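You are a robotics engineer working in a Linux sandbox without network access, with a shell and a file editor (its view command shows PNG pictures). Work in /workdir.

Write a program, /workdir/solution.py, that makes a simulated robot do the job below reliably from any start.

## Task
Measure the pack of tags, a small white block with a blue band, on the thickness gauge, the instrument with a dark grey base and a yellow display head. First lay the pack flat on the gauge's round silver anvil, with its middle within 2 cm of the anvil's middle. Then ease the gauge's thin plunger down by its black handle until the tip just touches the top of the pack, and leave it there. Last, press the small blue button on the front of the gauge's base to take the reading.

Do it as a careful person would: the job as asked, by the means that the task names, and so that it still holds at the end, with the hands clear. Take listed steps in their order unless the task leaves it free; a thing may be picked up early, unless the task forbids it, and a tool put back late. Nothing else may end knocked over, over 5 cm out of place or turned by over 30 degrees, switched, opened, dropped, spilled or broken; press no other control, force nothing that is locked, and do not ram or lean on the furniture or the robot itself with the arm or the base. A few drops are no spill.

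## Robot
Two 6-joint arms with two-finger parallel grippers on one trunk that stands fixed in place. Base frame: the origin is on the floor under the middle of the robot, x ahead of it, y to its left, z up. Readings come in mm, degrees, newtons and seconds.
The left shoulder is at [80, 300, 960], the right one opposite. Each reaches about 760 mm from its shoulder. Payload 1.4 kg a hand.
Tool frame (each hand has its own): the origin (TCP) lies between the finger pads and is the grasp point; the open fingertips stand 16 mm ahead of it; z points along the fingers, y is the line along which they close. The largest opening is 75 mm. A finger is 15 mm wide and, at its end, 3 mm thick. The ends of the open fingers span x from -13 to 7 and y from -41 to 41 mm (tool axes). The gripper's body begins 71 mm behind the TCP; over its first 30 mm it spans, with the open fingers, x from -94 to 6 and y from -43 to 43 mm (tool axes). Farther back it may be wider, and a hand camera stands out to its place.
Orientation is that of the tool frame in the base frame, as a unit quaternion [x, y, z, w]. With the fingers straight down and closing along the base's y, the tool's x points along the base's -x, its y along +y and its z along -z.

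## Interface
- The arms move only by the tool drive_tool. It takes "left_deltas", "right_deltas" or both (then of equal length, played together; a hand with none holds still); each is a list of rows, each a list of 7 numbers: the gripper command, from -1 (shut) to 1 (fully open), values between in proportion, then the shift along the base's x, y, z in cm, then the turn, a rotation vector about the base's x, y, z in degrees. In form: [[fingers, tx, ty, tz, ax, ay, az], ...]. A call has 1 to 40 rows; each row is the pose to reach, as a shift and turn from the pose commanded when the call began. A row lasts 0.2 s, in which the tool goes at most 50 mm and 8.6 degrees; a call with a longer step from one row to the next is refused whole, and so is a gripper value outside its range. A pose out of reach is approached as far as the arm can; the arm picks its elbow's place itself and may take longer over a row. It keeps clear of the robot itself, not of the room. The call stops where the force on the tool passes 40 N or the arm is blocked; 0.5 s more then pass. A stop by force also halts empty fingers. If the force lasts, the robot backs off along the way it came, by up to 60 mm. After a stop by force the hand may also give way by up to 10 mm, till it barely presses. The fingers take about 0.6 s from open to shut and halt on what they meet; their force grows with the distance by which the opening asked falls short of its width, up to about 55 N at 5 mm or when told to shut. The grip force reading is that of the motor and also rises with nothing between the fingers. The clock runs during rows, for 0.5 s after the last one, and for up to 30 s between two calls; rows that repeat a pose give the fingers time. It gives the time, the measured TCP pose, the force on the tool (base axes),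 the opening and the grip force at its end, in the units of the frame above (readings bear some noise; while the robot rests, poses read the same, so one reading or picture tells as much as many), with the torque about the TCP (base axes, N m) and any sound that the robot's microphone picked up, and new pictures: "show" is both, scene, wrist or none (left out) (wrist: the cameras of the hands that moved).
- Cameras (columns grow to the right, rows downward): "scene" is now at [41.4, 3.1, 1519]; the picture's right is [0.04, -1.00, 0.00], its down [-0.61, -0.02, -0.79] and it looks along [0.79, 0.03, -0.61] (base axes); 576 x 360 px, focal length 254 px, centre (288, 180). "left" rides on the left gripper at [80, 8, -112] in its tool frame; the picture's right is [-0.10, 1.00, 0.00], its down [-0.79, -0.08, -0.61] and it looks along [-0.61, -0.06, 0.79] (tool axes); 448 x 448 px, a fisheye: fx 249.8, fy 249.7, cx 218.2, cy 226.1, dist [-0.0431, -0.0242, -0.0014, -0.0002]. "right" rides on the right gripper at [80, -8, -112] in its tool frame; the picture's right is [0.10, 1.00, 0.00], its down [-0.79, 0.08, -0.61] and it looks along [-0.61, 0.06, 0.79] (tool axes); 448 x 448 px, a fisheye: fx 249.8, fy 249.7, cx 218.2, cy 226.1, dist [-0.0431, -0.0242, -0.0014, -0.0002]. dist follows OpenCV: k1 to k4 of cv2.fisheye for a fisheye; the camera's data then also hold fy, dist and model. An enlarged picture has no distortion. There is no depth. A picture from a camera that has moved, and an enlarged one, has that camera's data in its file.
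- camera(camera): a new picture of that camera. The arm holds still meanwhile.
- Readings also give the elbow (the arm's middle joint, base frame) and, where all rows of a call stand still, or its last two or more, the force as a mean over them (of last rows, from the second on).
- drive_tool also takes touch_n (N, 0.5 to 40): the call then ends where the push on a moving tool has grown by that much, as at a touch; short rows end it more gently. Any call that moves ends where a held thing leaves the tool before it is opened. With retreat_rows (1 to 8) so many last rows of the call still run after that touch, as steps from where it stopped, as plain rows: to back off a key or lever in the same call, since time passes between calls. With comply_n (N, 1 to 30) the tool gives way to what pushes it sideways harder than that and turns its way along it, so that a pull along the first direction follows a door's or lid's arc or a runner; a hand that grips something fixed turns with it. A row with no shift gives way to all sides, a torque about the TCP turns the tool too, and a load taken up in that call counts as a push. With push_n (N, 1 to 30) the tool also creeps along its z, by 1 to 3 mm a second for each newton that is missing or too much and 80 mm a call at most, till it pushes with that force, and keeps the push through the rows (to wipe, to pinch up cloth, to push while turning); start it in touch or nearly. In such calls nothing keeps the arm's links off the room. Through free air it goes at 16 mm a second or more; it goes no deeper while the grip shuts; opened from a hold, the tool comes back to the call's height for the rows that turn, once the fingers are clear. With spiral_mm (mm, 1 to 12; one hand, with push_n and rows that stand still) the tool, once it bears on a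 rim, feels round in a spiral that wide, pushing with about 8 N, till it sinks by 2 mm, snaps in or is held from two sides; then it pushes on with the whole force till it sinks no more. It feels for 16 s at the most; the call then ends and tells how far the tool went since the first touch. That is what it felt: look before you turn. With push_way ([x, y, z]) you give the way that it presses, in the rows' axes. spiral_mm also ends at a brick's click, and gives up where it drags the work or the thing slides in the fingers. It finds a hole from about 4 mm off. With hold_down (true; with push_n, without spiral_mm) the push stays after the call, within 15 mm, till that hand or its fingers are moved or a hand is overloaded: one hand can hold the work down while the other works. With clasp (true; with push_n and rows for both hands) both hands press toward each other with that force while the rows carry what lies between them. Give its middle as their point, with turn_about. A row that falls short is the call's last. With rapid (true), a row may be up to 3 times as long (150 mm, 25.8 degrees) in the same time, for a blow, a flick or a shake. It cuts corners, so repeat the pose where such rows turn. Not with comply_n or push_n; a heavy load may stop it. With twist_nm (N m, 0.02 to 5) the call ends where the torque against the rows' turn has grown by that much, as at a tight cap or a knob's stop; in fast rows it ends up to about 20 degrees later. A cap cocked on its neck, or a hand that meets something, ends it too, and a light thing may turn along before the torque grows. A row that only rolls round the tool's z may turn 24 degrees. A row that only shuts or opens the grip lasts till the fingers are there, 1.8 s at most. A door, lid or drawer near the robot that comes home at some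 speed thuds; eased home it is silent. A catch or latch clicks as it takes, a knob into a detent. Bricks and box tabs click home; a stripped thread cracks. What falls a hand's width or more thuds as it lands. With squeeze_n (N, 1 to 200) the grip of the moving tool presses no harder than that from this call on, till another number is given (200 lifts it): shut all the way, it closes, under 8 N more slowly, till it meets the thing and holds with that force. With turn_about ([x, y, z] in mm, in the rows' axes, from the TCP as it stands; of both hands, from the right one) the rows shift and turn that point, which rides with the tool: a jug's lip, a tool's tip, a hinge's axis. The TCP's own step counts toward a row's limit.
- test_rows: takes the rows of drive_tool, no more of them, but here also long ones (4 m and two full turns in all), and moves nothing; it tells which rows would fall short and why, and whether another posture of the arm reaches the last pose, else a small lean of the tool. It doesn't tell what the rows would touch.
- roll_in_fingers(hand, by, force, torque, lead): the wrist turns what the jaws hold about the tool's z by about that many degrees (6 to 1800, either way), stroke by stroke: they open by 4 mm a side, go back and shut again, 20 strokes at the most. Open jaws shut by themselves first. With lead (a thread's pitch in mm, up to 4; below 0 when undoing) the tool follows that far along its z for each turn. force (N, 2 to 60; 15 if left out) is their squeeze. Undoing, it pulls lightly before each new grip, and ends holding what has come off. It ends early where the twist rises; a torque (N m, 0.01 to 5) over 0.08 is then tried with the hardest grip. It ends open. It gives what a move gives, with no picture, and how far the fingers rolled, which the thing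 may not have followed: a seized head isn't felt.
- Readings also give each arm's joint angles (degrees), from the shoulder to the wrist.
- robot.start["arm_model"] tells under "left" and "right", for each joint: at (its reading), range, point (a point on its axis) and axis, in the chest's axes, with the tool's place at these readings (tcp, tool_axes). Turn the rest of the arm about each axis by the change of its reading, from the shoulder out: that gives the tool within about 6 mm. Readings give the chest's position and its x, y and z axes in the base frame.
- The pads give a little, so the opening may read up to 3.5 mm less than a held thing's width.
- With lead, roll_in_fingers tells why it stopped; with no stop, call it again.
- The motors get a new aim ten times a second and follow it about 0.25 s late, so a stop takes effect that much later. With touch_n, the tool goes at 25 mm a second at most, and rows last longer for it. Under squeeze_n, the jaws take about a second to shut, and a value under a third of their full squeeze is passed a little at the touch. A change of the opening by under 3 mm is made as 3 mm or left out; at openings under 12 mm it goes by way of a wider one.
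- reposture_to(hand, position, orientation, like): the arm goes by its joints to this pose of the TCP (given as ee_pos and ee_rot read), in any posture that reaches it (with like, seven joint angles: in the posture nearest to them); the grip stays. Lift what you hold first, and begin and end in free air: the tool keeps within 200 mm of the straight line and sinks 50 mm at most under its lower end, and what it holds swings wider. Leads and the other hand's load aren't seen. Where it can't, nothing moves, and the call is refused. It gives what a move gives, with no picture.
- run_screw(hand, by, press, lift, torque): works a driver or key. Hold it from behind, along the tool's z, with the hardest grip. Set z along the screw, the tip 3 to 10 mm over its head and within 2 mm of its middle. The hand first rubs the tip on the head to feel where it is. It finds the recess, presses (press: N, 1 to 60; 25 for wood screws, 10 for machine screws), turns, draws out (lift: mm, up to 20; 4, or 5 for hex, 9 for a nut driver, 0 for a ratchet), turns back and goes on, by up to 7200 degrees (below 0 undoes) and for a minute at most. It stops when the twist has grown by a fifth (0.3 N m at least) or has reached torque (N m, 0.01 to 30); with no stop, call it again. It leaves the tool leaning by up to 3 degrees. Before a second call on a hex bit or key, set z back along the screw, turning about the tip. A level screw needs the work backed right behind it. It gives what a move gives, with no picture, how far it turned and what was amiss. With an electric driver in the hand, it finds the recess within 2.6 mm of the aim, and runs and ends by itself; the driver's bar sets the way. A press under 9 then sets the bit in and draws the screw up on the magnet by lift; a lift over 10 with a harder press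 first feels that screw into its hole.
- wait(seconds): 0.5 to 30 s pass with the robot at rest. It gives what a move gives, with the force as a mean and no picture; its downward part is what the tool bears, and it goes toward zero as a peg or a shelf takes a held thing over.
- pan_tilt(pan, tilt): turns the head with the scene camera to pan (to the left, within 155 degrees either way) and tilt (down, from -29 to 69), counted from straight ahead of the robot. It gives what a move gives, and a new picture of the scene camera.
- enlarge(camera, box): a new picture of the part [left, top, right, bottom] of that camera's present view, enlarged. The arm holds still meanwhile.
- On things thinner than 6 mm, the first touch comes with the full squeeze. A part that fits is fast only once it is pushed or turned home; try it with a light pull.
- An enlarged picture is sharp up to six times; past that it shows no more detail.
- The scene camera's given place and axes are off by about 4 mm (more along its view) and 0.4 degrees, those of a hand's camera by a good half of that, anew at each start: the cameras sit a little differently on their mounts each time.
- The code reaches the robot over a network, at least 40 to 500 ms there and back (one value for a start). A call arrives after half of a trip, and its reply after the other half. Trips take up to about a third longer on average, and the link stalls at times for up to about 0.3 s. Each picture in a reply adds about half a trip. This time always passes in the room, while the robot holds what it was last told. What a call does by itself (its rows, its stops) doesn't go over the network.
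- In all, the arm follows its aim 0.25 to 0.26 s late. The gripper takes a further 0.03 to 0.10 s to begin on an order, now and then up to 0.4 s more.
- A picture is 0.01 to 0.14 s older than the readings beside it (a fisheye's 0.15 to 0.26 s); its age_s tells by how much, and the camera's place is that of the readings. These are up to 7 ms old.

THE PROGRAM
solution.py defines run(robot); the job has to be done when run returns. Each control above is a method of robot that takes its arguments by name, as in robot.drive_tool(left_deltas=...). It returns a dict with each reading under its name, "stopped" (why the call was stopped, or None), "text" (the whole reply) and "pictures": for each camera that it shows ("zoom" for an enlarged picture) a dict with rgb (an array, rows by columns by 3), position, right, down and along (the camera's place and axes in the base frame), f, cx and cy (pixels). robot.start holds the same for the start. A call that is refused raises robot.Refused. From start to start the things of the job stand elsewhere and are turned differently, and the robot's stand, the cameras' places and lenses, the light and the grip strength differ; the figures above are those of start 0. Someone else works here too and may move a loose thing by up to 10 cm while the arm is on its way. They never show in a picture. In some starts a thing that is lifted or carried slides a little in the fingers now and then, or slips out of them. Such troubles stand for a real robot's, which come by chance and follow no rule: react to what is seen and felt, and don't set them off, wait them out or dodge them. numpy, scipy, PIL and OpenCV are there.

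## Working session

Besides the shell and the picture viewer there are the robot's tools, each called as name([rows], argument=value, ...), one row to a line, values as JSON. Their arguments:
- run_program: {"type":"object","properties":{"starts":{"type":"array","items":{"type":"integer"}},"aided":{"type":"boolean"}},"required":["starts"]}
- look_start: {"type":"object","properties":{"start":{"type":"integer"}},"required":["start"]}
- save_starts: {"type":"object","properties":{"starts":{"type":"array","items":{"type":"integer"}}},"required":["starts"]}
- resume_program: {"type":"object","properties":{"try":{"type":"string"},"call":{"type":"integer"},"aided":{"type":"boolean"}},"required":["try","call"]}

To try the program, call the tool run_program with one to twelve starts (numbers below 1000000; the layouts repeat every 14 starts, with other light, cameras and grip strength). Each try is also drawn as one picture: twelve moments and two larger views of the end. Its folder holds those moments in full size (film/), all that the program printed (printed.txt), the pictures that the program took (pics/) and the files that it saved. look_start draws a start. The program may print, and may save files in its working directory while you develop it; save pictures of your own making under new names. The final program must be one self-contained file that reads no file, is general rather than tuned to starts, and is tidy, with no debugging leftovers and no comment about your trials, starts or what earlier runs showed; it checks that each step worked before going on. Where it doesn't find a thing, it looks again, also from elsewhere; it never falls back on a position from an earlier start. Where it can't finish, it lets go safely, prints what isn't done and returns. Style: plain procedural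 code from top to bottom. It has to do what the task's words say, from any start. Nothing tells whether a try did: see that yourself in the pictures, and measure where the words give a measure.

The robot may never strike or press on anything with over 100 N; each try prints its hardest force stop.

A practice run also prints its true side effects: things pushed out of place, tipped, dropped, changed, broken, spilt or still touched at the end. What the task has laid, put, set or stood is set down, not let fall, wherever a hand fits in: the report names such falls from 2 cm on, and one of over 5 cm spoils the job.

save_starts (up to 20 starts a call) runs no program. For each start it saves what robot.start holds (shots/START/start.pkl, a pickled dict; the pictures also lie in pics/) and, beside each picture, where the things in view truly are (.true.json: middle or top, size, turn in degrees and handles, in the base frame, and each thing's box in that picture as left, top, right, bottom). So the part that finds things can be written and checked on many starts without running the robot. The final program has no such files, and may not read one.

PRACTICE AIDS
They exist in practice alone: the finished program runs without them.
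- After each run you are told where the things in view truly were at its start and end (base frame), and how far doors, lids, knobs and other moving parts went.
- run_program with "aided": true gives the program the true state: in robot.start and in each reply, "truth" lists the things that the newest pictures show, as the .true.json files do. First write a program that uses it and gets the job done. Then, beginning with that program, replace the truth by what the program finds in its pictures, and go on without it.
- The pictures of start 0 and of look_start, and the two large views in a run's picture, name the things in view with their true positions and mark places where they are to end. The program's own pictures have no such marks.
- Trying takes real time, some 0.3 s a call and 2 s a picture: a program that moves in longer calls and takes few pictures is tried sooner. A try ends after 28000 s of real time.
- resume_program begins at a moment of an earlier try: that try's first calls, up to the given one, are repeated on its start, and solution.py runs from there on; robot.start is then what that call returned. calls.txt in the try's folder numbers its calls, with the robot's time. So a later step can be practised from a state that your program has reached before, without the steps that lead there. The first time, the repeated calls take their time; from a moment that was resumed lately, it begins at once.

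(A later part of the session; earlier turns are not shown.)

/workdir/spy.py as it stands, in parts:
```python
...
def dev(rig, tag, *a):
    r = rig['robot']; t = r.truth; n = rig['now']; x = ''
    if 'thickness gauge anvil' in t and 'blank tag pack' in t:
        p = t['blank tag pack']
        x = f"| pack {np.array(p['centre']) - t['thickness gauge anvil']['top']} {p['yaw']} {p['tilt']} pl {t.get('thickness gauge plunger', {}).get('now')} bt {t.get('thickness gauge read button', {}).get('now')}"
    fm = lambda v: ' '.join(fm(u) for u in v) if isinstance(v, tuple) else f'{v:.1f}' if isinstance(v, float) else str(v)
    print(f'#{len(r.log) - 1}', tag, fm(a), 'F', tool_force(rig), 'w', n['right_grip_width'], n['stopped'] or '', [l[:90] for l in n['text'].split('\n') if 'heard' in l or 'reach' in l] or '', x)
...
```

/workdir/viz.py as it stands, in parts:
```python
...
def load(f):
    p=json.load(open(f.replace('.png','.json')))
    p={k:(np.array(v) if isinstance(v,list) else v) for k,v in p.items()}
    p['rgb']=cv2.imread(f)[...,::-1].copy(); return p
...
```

```bash
cd /workdir && for d in runs/017_start*; do echo $d $(cat $d/printed.txt | head -3) $(grep -c " tug " $d/dev.txt) presses $(grep -c " press " $d/dev.txt) $(grep " press " $d/dev.txt | tail -1 | cut -c1-200); done; grep -E "meas|pack " runs/017_start100/dev.txt | head -20 | cut -c1-170
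```

```text
runs/017_start100 0 presses 3 #108 press [-0. -1.6 -3. ] 1.5 F [4.1 5.3 0.3] w 0.0 ['heard: click']
runs/017_start101 0 presses 2 #105 press [-0.7 -2.9 0.3] 1.8 F [ 3.2 3.5 -1.8] w 0.0 ['heard: click']
runs/017_start102 0 presses 3 #101 press [-0.1 0.6 0.7] 1.5 F [ 6.3 6.5 -2.2] w 0.0 ['heard: click']
runs/017_start103 0 presses 2 #95 press [ 0.5 -2.7 -1.4] 1.4 F [ 2.7 5.3 -0.8] w 0.0 ['heard: click']
runs/017_start104 0 presses 2 #94 press [ 1.1 -2.4 -2.6] 0.9 F [ 0.9 3.2 -1.2] w 0.0 ['heard: click']
runs/017_start105 0 presses 3 #97 press [-0.5 -1.4 -0.3] 1.7 F [5.1 7.4 0.4] w 0.0 ['heard: click']
runs/017_start106 0 presses 2 #96 press [ 0.5 -2.6 -1.1] 1.6 F [ 3.7 4. -0. ] w 0.0 ['heard: click']
runs/017_start107 0 presses 3 #99 press [-0.5 -1.8 -1.4] 1.7 F [ 1.3 4.3 -2.5] w 0.0 ['heard: click']
  meas [ 5. 64.] [ 80. 113.] 0.24 [ 9.2  3.8 14.8] [-3.5  0.5 13.6] diff [ 9.2  3.8 -0.2] [-3.5  0.5 13.6]
  pack scene [28. 35.] [28. 45.] 0.87 (array([-61. , 158.1, -75. ]), array([ 0. , -0.1,  0.4]))
  pack right [26. 30.] [26. 41.] 0.85 (array([-63.3, 157.6, -74.4]), array([  0.1,   0.1, 178.7]))
  meas [60. 66.] [ 61. 105.] 0.83 [-65.2 158.3 -73.5] [   0.7    0.4 -179.6] diff [ 2.  -0.7  0.8] [-0.3  0.5  1.6]
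  pack right [26. 27.] [36. 42.] 0.65 (array([-24.4, 245.4, -74.9]), array([ 0.1, -0. ,  3. ]))
  meas [85. 81.] [ 89. 109.] 0.86 [-24.8 245.4 -74.1] [ 0.3 -0.7  2.9] diff [-0.4 -0.   0.7] [ 0.3 -0.7 -0.1]
  pack right [27. 27.] [38. 41.] 0.65 (array([-27.5, 245.7, -74.6]), array([-0. ,  0. ,  4.1]))
  meas [62. 62.] [87. 98.] 0.67 [-22.8 246.5 -76.6] [ 0.2 -0.2  4. ] diff [ 4.8  0.4 -1.9] [ 0.2 -0.2 -0.1]
  pack right [30. 42.] [32. 54.] 0.84 (array([-25. , 242.5, -74.7]), array([ 0. , -0. ,  4.8]))
  meas [46. 51.] [55. 99.] 0.7 [-23.8 244.6 -74.7] [0.3 0.1 7.7] diff [1.4 2.1 0. ] [0.2 0.2 2.9]
  meas [55. 71.] [60. 71.] 0.92 [-23.1  88.7   0.4] [ 0.  17.8  0.5] diff [ -0.7   0.2 -11.2] [-0.3 17.9  0.5]
  meas [50. 61.] [61. 71.] 0.81 [-14.3  59.4  25.6] [-0.4 -0.1 -0. ] diff [0.9 0.2 0.2] [-0.3 -0.2  0.2]
  meas [51. 51.] [61. 72.] 0.77 [-7.9 34.5 23.9] [ 0.   0.2 -0.7] diff [-1.   0.1  0.4] [-0.1  0.1  0.2]
  meas [55. 60.] [62. 70.] 0.85 [-5.1 -0.  22.2] [0.5 0.2 0.2] diff [1.2 0.1 0. ] [-0.1 -0.1  0.1]
  meas [57. 62.] [63. 71.] 0.87 [-6.2 -3.2 15.8] [-0.1  0.1 -0.1] diff [0.1 0.1 0.5] [0.1 0.1 0.1]
  meas [ 59. 125.] [ 64. 130.] 0.91 [-6.3 -3.5 14.8] [-0.3  0.  -0.9] diff [-6.3 -3.5 -0.2] [-0.3  0.  -0.9]
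  meas [ 89. 112.] [ 95. 129.] 0.89 [-5.3 -5.7 14.4] [-0.6 -0.  -1.2] diff [-5.3 -5.7 -0.6] [-0.6 -0.  -1.2]
  meas [ 63. 107.] [ 83. 114.] 0.81 [-5.9 -3.5 14.7] [-0.4 -0.  -1.2] diff [-5.9 -3.5 -0.3] [-0.4 -0.  -1.2]
```

View /workdir/runs/017_start100/film.png

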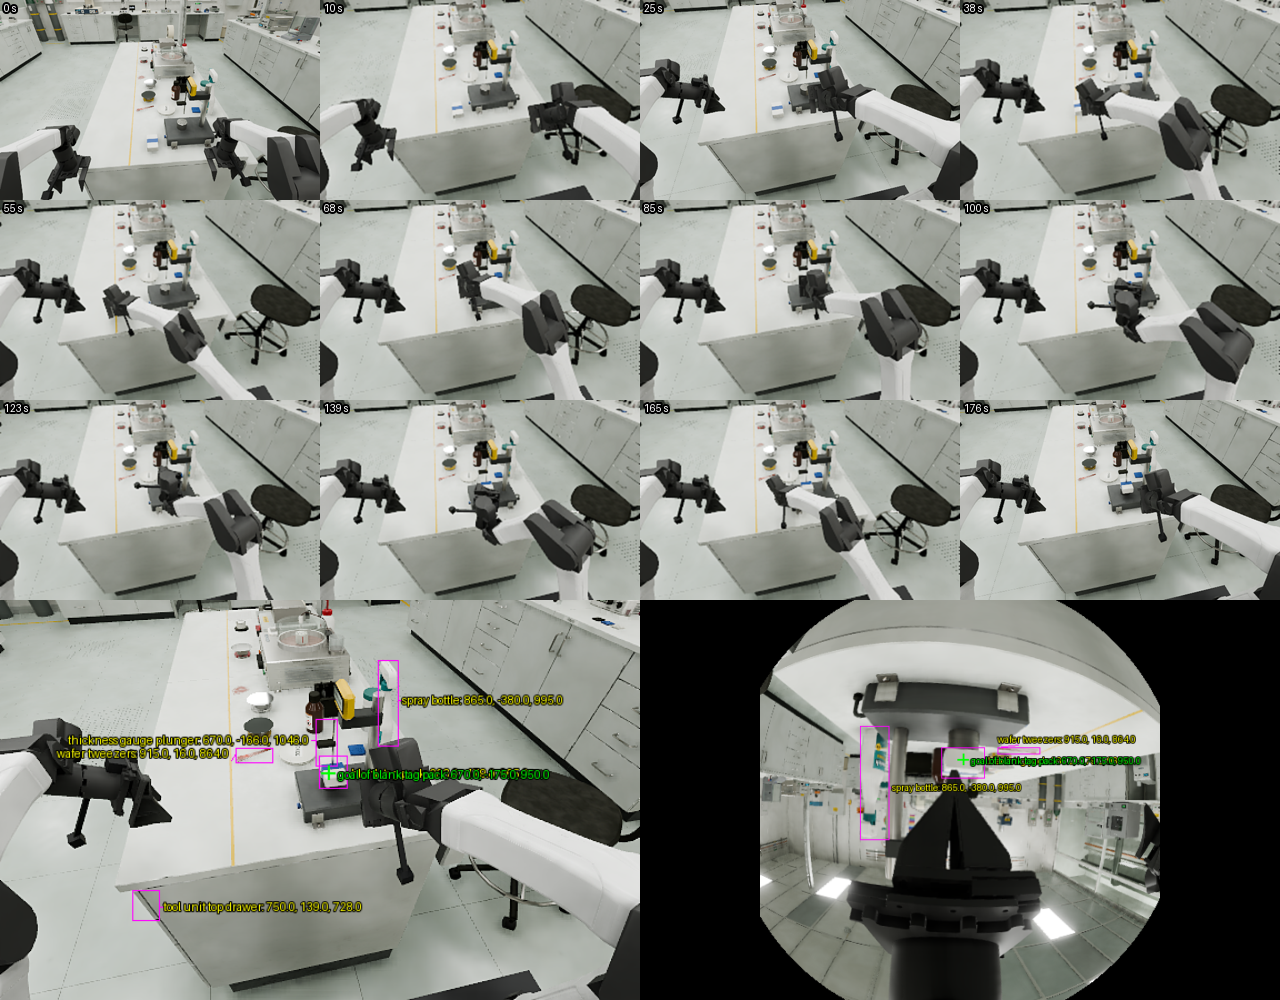

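```bash
cd /workdir && cat > t9.py <<'E'
import glob,re
import numpy as np
for d in sorted(glob.glob('runs/01[3-9]_start*')+glob.glob('runs/02*_start*')):
    try: L=open(d+'/dev.txt').read().split('\n')
    except: continue
    out=[]
    for a,b in zip(L,L[1:]):
        if a.startswith('  meas') and ' held ' in b:
            m=re.findall(r'\[([^\]]*)\]',a.split('diff')[1]); s=np.array(m[0].split(),float); t=np.array(m[1].split(),float)
            sc=a.split(']')[2].split('[')[0]
            out.append((s,t,sc))
    big=[f'{i}:{s[[0,2]]} p{t[1]} sc{sc}' for i,(s,t,sc) in enumerate(out) if np.abs(s).max()>4 or abs(t[1])>5 or float(sc)<.6]
    print(d[5:],len(out),big,[l for l in L if l.startswith('Setb')][:3])
E
python3 t9.py
```

```text
013_start43 5 [] []
013_start44 5 [] []
013_start45 5 [] ['Setback: the plunger is not seen']
013_start48 5 ['0:[ 4.3 -0.7] p0.0 sc 0.94 '] []
013_start49 5 ['0:[-0.2 -8.6] p-1.7 sc 0.61 '] ['Setback: the plunger is not seen']
013_start51 5 [] ['Setback: the plunger is not seen']
013_start52 5 [] ['Setback: the plunger is not seen']
013_start53 5 ['0:[-4.7  1.9] p0.0 sc 0.94 '] ['Setback: the plunger is not seen']
013_start54 5 [] []
013_start55 5 ['0:[-5.6 -1.3] p0.4 sc 0.94 '] ['Setback: the right hand was stopped: stopped in row 6 (right hand): the held thing left the tool; the commanded pose is now the measured one', 'Setback: the right hand was stopped: stopped in row 8 (right hand): the held thing left the tool; the commanded pose is now the measured one']
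014_start11 0 [] ['Setback: the fingers did not close on the pack', 'Setback: the fingers did not close on the pack', 'Setback: the fingers did not close on the pack']
014_start7 0 [] ['Setback: the plunger is not seen', 'Setback: the right hand was stopped: stopped in row 2 (right hand): the force on the tool passed its limit at 40 N (the readings are from after the stop); the commanded pose is now the measured one', 'Setback: the plunger is not seen']
015_start11 5 [] []
015_start7 5 [] []
016_start1 5 [] ['Setback: hack']
016_start10 5 [] ['Setback: hack', 'Setback: the pack is not where it was seen', 'Setback: the pack is not where it was seen']
016_start11 0 [] ['Setback: hack', 'Setback: the pack is not where it was seen', 'Setback: the pack is not where it was seen']
016_start3 5 [] ['Setback: hack']
016_start9 5 [] ['Setback: hack']
017_start100 5 ['0:[ -0.7 -11.2] p17.9 sc 0.92 '] []
017_start101 5 [] []
017_start102 5 [] []
017_start103 5 [] []
017_start104 5 [] []
017_start105 5 [] []
017_start106 5 [] []
017_start107 5 [] []
```

```bash
cd /workdir && for s in 10 11; do echo == $s; sed -n '/HACK/,$p' runs/016_start$s/dev.txt | grep -E "HACK|pack |meas|Setb|room|^#" | cut -c1-190 | head -44; done
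```

```text
== 10
#41 HACK  F [-0.4 -0.3 -0.9] w 60.0   | pack [ -8.  67. -13.] -168.0 90 pl 0.1 bt -0.0
Setback: hack
#42 opened  F [ 0.  -0.2 -1.5] w 73.0   | pack [ -8.  67. -13.] -168.0 90 pl 0.1 bt -0.0
  meas [23. 53.] [ 89. 114.] 0.32 [16.1  5.2 16.4] [ 3.5  0.8 -5.3] diff [16.1  5.2  1.4] [ 3.5  0.8 -5.3]
#47 state False 0.3 F [2.6 0.8 2.2] w 73.0   | pack [ -8.  67. -13.] -168.0 90 pl 0.1 bt -0.0
  pack scene [21. 11.] [34. 46.] 0.46 (array([ 19.9,  50.1, -24.9]), array([ 0.1, -0.1, 13. ]))
  pack scene [34. 44.] [34. 46.] 0.94 (array([ -9.3,  67.3, -12.4]), array([89.9,  9.4,  9.3]))
   room 7.9 at [-37.  14.  30.] 0 55
  pack right [6. 5.] [11. 17.] 0.42 (array([  -1.8, -135.8,  -13.1]), array([ 39.8, 102.3, 102.3]))
  meas [31. 90.] [33. 98.] 0.89 [ -7.4  66.9 -12.9] [89.8  8.6  9.7] diff [ 1.8 -0.5  0.7] [-0.2 -0.2  0.8]
   room 8.0 at [-37.   9.  30.] -8 55
  pack right [10.  6.] [15. 10.] 0.55 (array([ 133.1, -266. ,  -62.5]), array([ 14.8, 119.8, 119.7]))
  meas [ 8. 18.] [42. 57.] 0.23 [ 133.1 -266.7  -61.8] [ 17.4 120.6 118.6] diff [-0.2  0.6 -0.7] [ 1.1 -1.2  1.1]
Setback: the pack is not where it was seen
#56 opened  F [-3.  -2.3 -0.8] w 73.0   | pack [ -8.  67. -13.] -168.0 90 pl 0.1 bt -0.0
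  meas [22. 49.] [ 90. 115.] 0.3 [16.4  4.7 16.4] [ 3.8  0.7 -5.5] diff [16.4  4.7  1.4] [ 3.8  0.7 -5.5]
#61 state False 0.3 F [2.9 1.7 2. ] w 73.0   | pack [ -8.  67. -13.] -168.0 90 pl 0.1 bt -0.0
  pack scene [21. 10.] [34. 46.] 0.45 (array([ 20. ,  50.1, -24.9]), array([ 0.1, -0.1, 13.1]))
  pack scene [34. 44.] [34. 46.] 0.93 (array([ -9.3,  67.3, -12.4]), array([89.9,  9.4,  9.3]))
   room 7.9 at [-37.  14.  30.] 0 55
  pack right [7. 9.] [11. 16.] 0.54 (array([  -2.2, -136.7,  -12.9]), array([ 42.4, 100.1, 100.3]))
  meas [31. 89.] [33. 97.] 0.89 [ -7.5  67.  -12.9] [89.9  8.6  9.8] diff [ 1.7 -0.5  0.7] [-0.1 -0.2  0.8]
   room 8.0 at [-37.   9.  30.] -8 55
  pack right [11.  8.] [17. 10.] 0.6 (array([ 130.1, -261.2,  -63. ]), array([ 10.7, 122. , 121.9]))
  meas [ 8. 16.] [43. 60.] 0.2 [ 129.3 -262.5  -62.3] [ 10.8 123.3 121.6] diff [ 0.6  0.7 -1.5] [0.8 0.4 0.4]
Setback: the pack is not where it was seen
#70 opened  F [-4.7 -1.6 -1.3] w 73.0   | pack [ -8.  67. -13.] -168.0 90 pl 0.1 bt -0.0
  meas [25. 51.] [ 94. 117.] 0.32 [11.8 10.7 17.1] [  4.3   0.8 -10.6] diff [11.8 10.7  2.1] [  4.3   0.8 -10.6]
#75 state False 0.3 F [2.7 1.6 0.8] w 73.0   | pack [ -8.  67. -13.] -168.0 90 pl 0.1 bt -0.0
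  pack scene [21.  9.] [34. 46.] 0.44 (array([ 20.,  50., -25.]), array([ 0.1, -0.2, 12.8]))
  pack scene [34. 44.] [34. 46.] 0.94 (array([ -9.3,  67.3, -12.4]), array([89.9,  9.4,  9.3]))
   room 7.9 at [-37.  14.  30.] 0 55
  pack right [ 7. 10.] [ 9. 15.] 0.62 (array([   1.2, -138.9,  -13.2]), array([ 38.3, 103.7, 103.6]))
  meas [19. 27.] [60. 64.] 0.35 [   0.6 -139.6  -12.4] [ 36.5 101.4 103.6] diff [-0.   0.8 -1. ] [-1.8 -0.6 -1.6]
Setback: the pack is not where it was seen
#81 opened  F [-4.4 -1.3 -2.7] w 73.0   | pack [ -8.  67. -13.] -168.0 90 pl 0.1 bt -0.0
  meas [24. 54.] [ 90. 115.] 0.33 [15.8  8.  16.7] [ 3.9  0.9 -5.1] diff [15.8  8.   1.7] [ 3.9  0.9 -5.1]
#86 state False 0.4 F [2.6 1.9 2.4] w 73.0   | pack [ -8.  67. -13.] -168.0 90 pl 0.1 bt -0.0
  pack scene [20. 12.] [34. 46.] 0.45 (array([ 19.7,  50. , -24.8]), array([ 0.2, -0.2, 12.3]))
  pack scene [34. 44.] [34. 46.] 0.93 (array([ -9.3,  67.3, -12.4]), array([89.9,  9.4,  9.3]))
   room 7.9 at [-37.  14.  30.] 0 55
  pack right [ 7. 17.] [15. 24.] 0.48 (array([   3.5, -135.4,  -13.1]), array([58. , 84.4, 84.5]))
  meas [31. 90.] [33. 96.] 0.9 [ -7.5  66.9 -12.8] [89.8  8.8  9.8] diff [ 1.7 -0.4  0.8] [-0.2 -0.1  0.7]
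   room 8.0 at [-37.   9.  30.] -8 55
== 11
#44 HACK  F [ 1.3  0.5 -1.7] w 60.1   | pack [-33.  48. -10.] -168.0 49 pl 0.1 bt -0.0
Setback: hack
#45 opened  F [ 0.8  1.3 -0.5] w 72.9   | pack [-33.  48. -10.] -168.0 49 pl 0.1 bt -0.0
  meas [ 0. 58.] [ 75. 114.] 0.18 [ 9.5 11.4 15.6] [-0.2 -0.9  8.5] diff [ 9.5 11.4  0.6] [-0.2 -0.9  8.5]
#50 state False 0.2 F [3.2 1.5 1.6] w 72.9   | pack [-33.  48. -10.] -168.0 49 pl 0.1 bt -0.0
  pack scene [ 9. 17.] [29. 38.] 0.34 (array([ 173.5, -135.4,  -75.1]), array([-0. , -0. , -5.7]))
  pack scene [15.  7.] [30. 28.] 0.39 (array([ 150.1, -122.3,  -46.8]), array([ 4.4, 90. , -4.4]))
  pack right [ 3. 16.] [14. 21.] 0.38 (array([  56. , -134.8,  -24.5]), array([ -0.1,   0. , 163.6]))
  pack right [6. 9.] [13. 16.] 0.44 (array([  68.3, -151.4,    2.2]), array([-58.3,  75.6,  58.2]))
  pack left [9. 7.] [11. 19.] 0.58 (array([ -9.5, -35.7, -25.5]), array([-0. , -0. , 12.7]))
   room 8.0 at [-37.   0.  18.] 0 55
  pack right [ 5. 10.] [14. 20.] 0.36 (array([240.7, 191.2, -74.7]), array([ -0.1,  -0.1, 147.5]))
  meas [ 0. 28.] [ 59. 103.] 0.09 [-11.3 -29.  -26.4] [-0.1  0.1 16.6] diff [-0.3  6.9 -0.9] [-0.   0.1  3.9]
Setback: the pack is not where it was seen
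#58 opened  F [-6.6  0.7 -2.4] w 72.9   | pack [-33.  48. -10.] -168.0 49 pl 0.1 bt -0.0
  meas [ 1. 57.] [ 77. 114.] 0.18 [12.2  5.3 14.9] [-0.9 -0.5  5.3] diff [12.2  5.3 -0.1] [-0.9 -0.5  5.3]
#63 state False 0.2 F [3.5 0.3 1.6] w 72.9   | pack [-33.  48. -10.] -168.0 49 pl 0.1 bt -0.0
  pack scene [10. 16.] [26. 41.] 0.36 (array([ 160. , -109.5,  -74.9]), array([-0.1, -0. , 84.6]))
  pack scene [16.  6.] [30. 29.] 0.39 (array([ 149.9, -122.6,  -46.8]), array([ 4.7, 89.9, -4.6]))
  pack right [ 5. 13.] [13. 21.] 0.41 (array([  59.1, -136.2,  -24.4]), array([ -0.1,  -0. , 162.4]))
  pack right [6. 9.] [13. 15.] 0.45 (array([  65.4, -150.7,    2.4]), array([-57.3,  76.1,  57.2]))
  pack left [9. 9.] [11. 19.] 0.6 (array([-10.3, -33.7, -25.3]), array([-0. , -0. , 12.3]))
   room 3.7 at [-36.   0.   5.] 0 53
  pack right [5. 8.] [12. 19.] 0.37 (array([283. , 208. , -74.6]), array([ -0. ,  -0. , 139.3]))
  meas [ 1. 31.] [ 98. 111.] 0.1 [-22.5 -27.  -25.4] [ 0.1 -0.3  5.4] diff [-10.5   9.2  -0.1] [ 0.1 -0.3 -6.9]
Setback: the pack is not where it was seen
#71 opened  F [-4.1  0.5 -1.3] w 72.9   | pack [-33.  48. -10.] -168.0 49 pl 0.1 bt -0.0
  meas [ 5. 48.] [ 79. 114.] 0.18 [-19.7  -1.1  15.3] [ 1.6 -1.  12.7] diff [-19.7  -1.1   0.3] [ 1.6 -1.  12.7]
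#76 state False 0.1 F [4.2 0.1 1.2] w 72.9   | pack [-33.  48. -10.] -168.0 49 pl 0.1 bt -0.0
  pack scene [10. 19.] [29. 38.] 0.37 (array([ 173.5, -135.5,  -75.1]), array([-0. , -0. , -5.9]))
  pack scene [16.  5.] [30. 29.] 0.39 (array([ 149.9, -122.6,  -46.8]), array([ 4.6, 89.9, -4.6]))
  pack right [ 3. 16.] [14. 21.] 0.36 (array([  54.5, -133.8,  -24.9]), array([ -0. ,   0. , 163.8]))
  pack right [ 6. 12.] [12. 17.] 0.52 (array([  57.8, -140.7,    3.1]), array([-69.7,  69. ,  69.7]))
  pack left [8. 8.] [11. 19.] 0.55 (array([ -9.5, -35.3, -25.4]), array([-0. , -0. , 12.5]))
  pack left [12. 15.] [15. 21.] 0.69 (array([-18.8, -15. , -13.7]), array([  3. , 125.9, 126. ]))
   room 8.0 at [-37.   0.  30.] 0 55
  pack right [ 8. 11.] [18. 26.] 0.39 (array([ 111.5, -108. ,  -47. ]), array([-65.2,  71.7,  65.2]))
  meas [ 2. 19.] [ 34. 100.] 0.09 [-19.2 -14.1 -14.9] [  2.9 125.3 127. ] diff [ 0.4 -1.2  0.9] [-0.7  0.2  0.2]
Setback: the pack is not where it was seen
#84 opened  F [-5.   0.3 -2.2] w 72.9   | pack [-33.  48. -10.] -168.0 49 pl 0.1 bt -0.0
  meas [ 2. 57.] [ 90. 115.] 0.18 [ -2.6 -14.5  14.6] [ 2.4  0.2 -5.9] diff [ -2.6 -14.5  -0.4] [ 2.4  0.2 -5.9]
#89 state False 0.6 F [1.5 0.6 0.7] w 72.9   | pack [-33.  48. -10.] -168.0 49 pl 0.1 bt -0.0
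  pack scene [10. 19.] [29. 38.] 0.37 (array([ 173.6, -135.5,  -75.1]), array([-0., -0., -6.]))
  pack scene [16.  5.] [30. 29.] 0.38 (array([ 149.9, -122.6,  -46.8]), array([ 4.6, 89.9, -4.5]))
```

```bash
cd /workdir && cat rv.py; cat t8.py; cat mont.py; python3 - <<'E'
import pickle
L=pickle.load(open('runs/016_start11/log.pkl','rb'))
print([t for t in L[-1][2]['truth'] if 'pack' in t['name']])
for n,k,r in L[::-1]:
    t=[t for t in r.get('truth') or [] if 'pack' in t['name']]
    if t: print(t);break
E
```

```text
# montage of a run's pictures: python3 rv.py rundir cols scale first last
import sys,glob
from mont import *
d,cols,sc=sys.argv[1],int(sys.argv[2]),float(sys.argv[3]); F=sorted(glob.glob(glob.glob('runs/'+d+'*')[0]+'/pics/*.png'))
sel=eval('F['+sys.argv[4]+']') if ':' in sys.argv[4] else [F[int(i)] for i in sys.argv[4].split(',')]
ims=[]
for f in sel:
    im=cv2.imread(f); 
    if im.shape[1]!=448: im=cv2.resize(im,(448,round(im.shape[0]*448/im.shape[1])),interpolation=cv2.INTER_AREA)
    if 'scene' not in f and 'R' in sys.argv[5:]: im=np.ascontiguousarray(im[::-1,::-1])
    cv2.putText(im,f.split('/')[-1][:-4],(4,16),0,.55,(255,0,255),2); ims.append(im)
mont(ims,'m.png',cols,sc); print(len(F))
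exec(open('replay.py').read())
import io,contextlib
def next_step(rig): raise KeyboardInterrupt
for d in sorted(glob.glob('runs/'+sys.argv[1]+'*')):
    o=io.StringIO(); t=time.time()
    with contextlib.redirect_stdout(o):
        try: replay(d[5:])
        except KeyboardInterrupt: pass
    print(d[5:],round(time.time()-t,1),' '.join(l.strip()[:42] for l in o.getvalue().split('\n') if 'fits' in l or 'reg' in l and 0), [l.strip()[9:] for l in o.getvalue().split('\n') if 'reg left' in l][-1])
import sys,cv2,numpy as np
def mont(files,out,cols=2,scale=1.0):
    ims=[cv2.imread(f) if isinstance(f,str) else f for f in files]
    ims=[cv2.resize(i,None,fx=scale,fy=scale,interpolation=cv2.INTER_CUBIC if scale>1 else cv2.INTER_AREA) if scale!=1 else i for i in ims]
    h=max(i.shape[0] for i in ims); w=max(i.shape[1] for i in ims)
    rows=(len(ims)+cols-1)//cols
    g=np.zeros((rows*h,cols*w,3),np.uint8)
    for k,i in enumerate(ims):
        r,c=divmod(k,cols); g[r*h:r*h+i.shape[0],c*w:c*w+i.shape[1]]=i
    cv2.imwrite(out,g)
if __name__=='__main__':
    mont(sys.argv[4:],sys.argv[1],int(sys.argv[2]),float(sys.argv[3]))
[{'name': 'blank tag pack', 'centre': [587.0, -177.0, 940.0], 'size': [86.0, 54.0, 30.0], 'yaw': -168.0, 'tilt': 49, 'foot_top_z': [910.0, 970.0]}]
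[{'name': 'blank tag pack', 'centre': [587.0, -177.0, 940.0], 'size': [86.0, 54.0, 30.0], 'yaw': -168.0, 'tilt': 49, 'foot_top_z': [910.0, 970.0]}]
```

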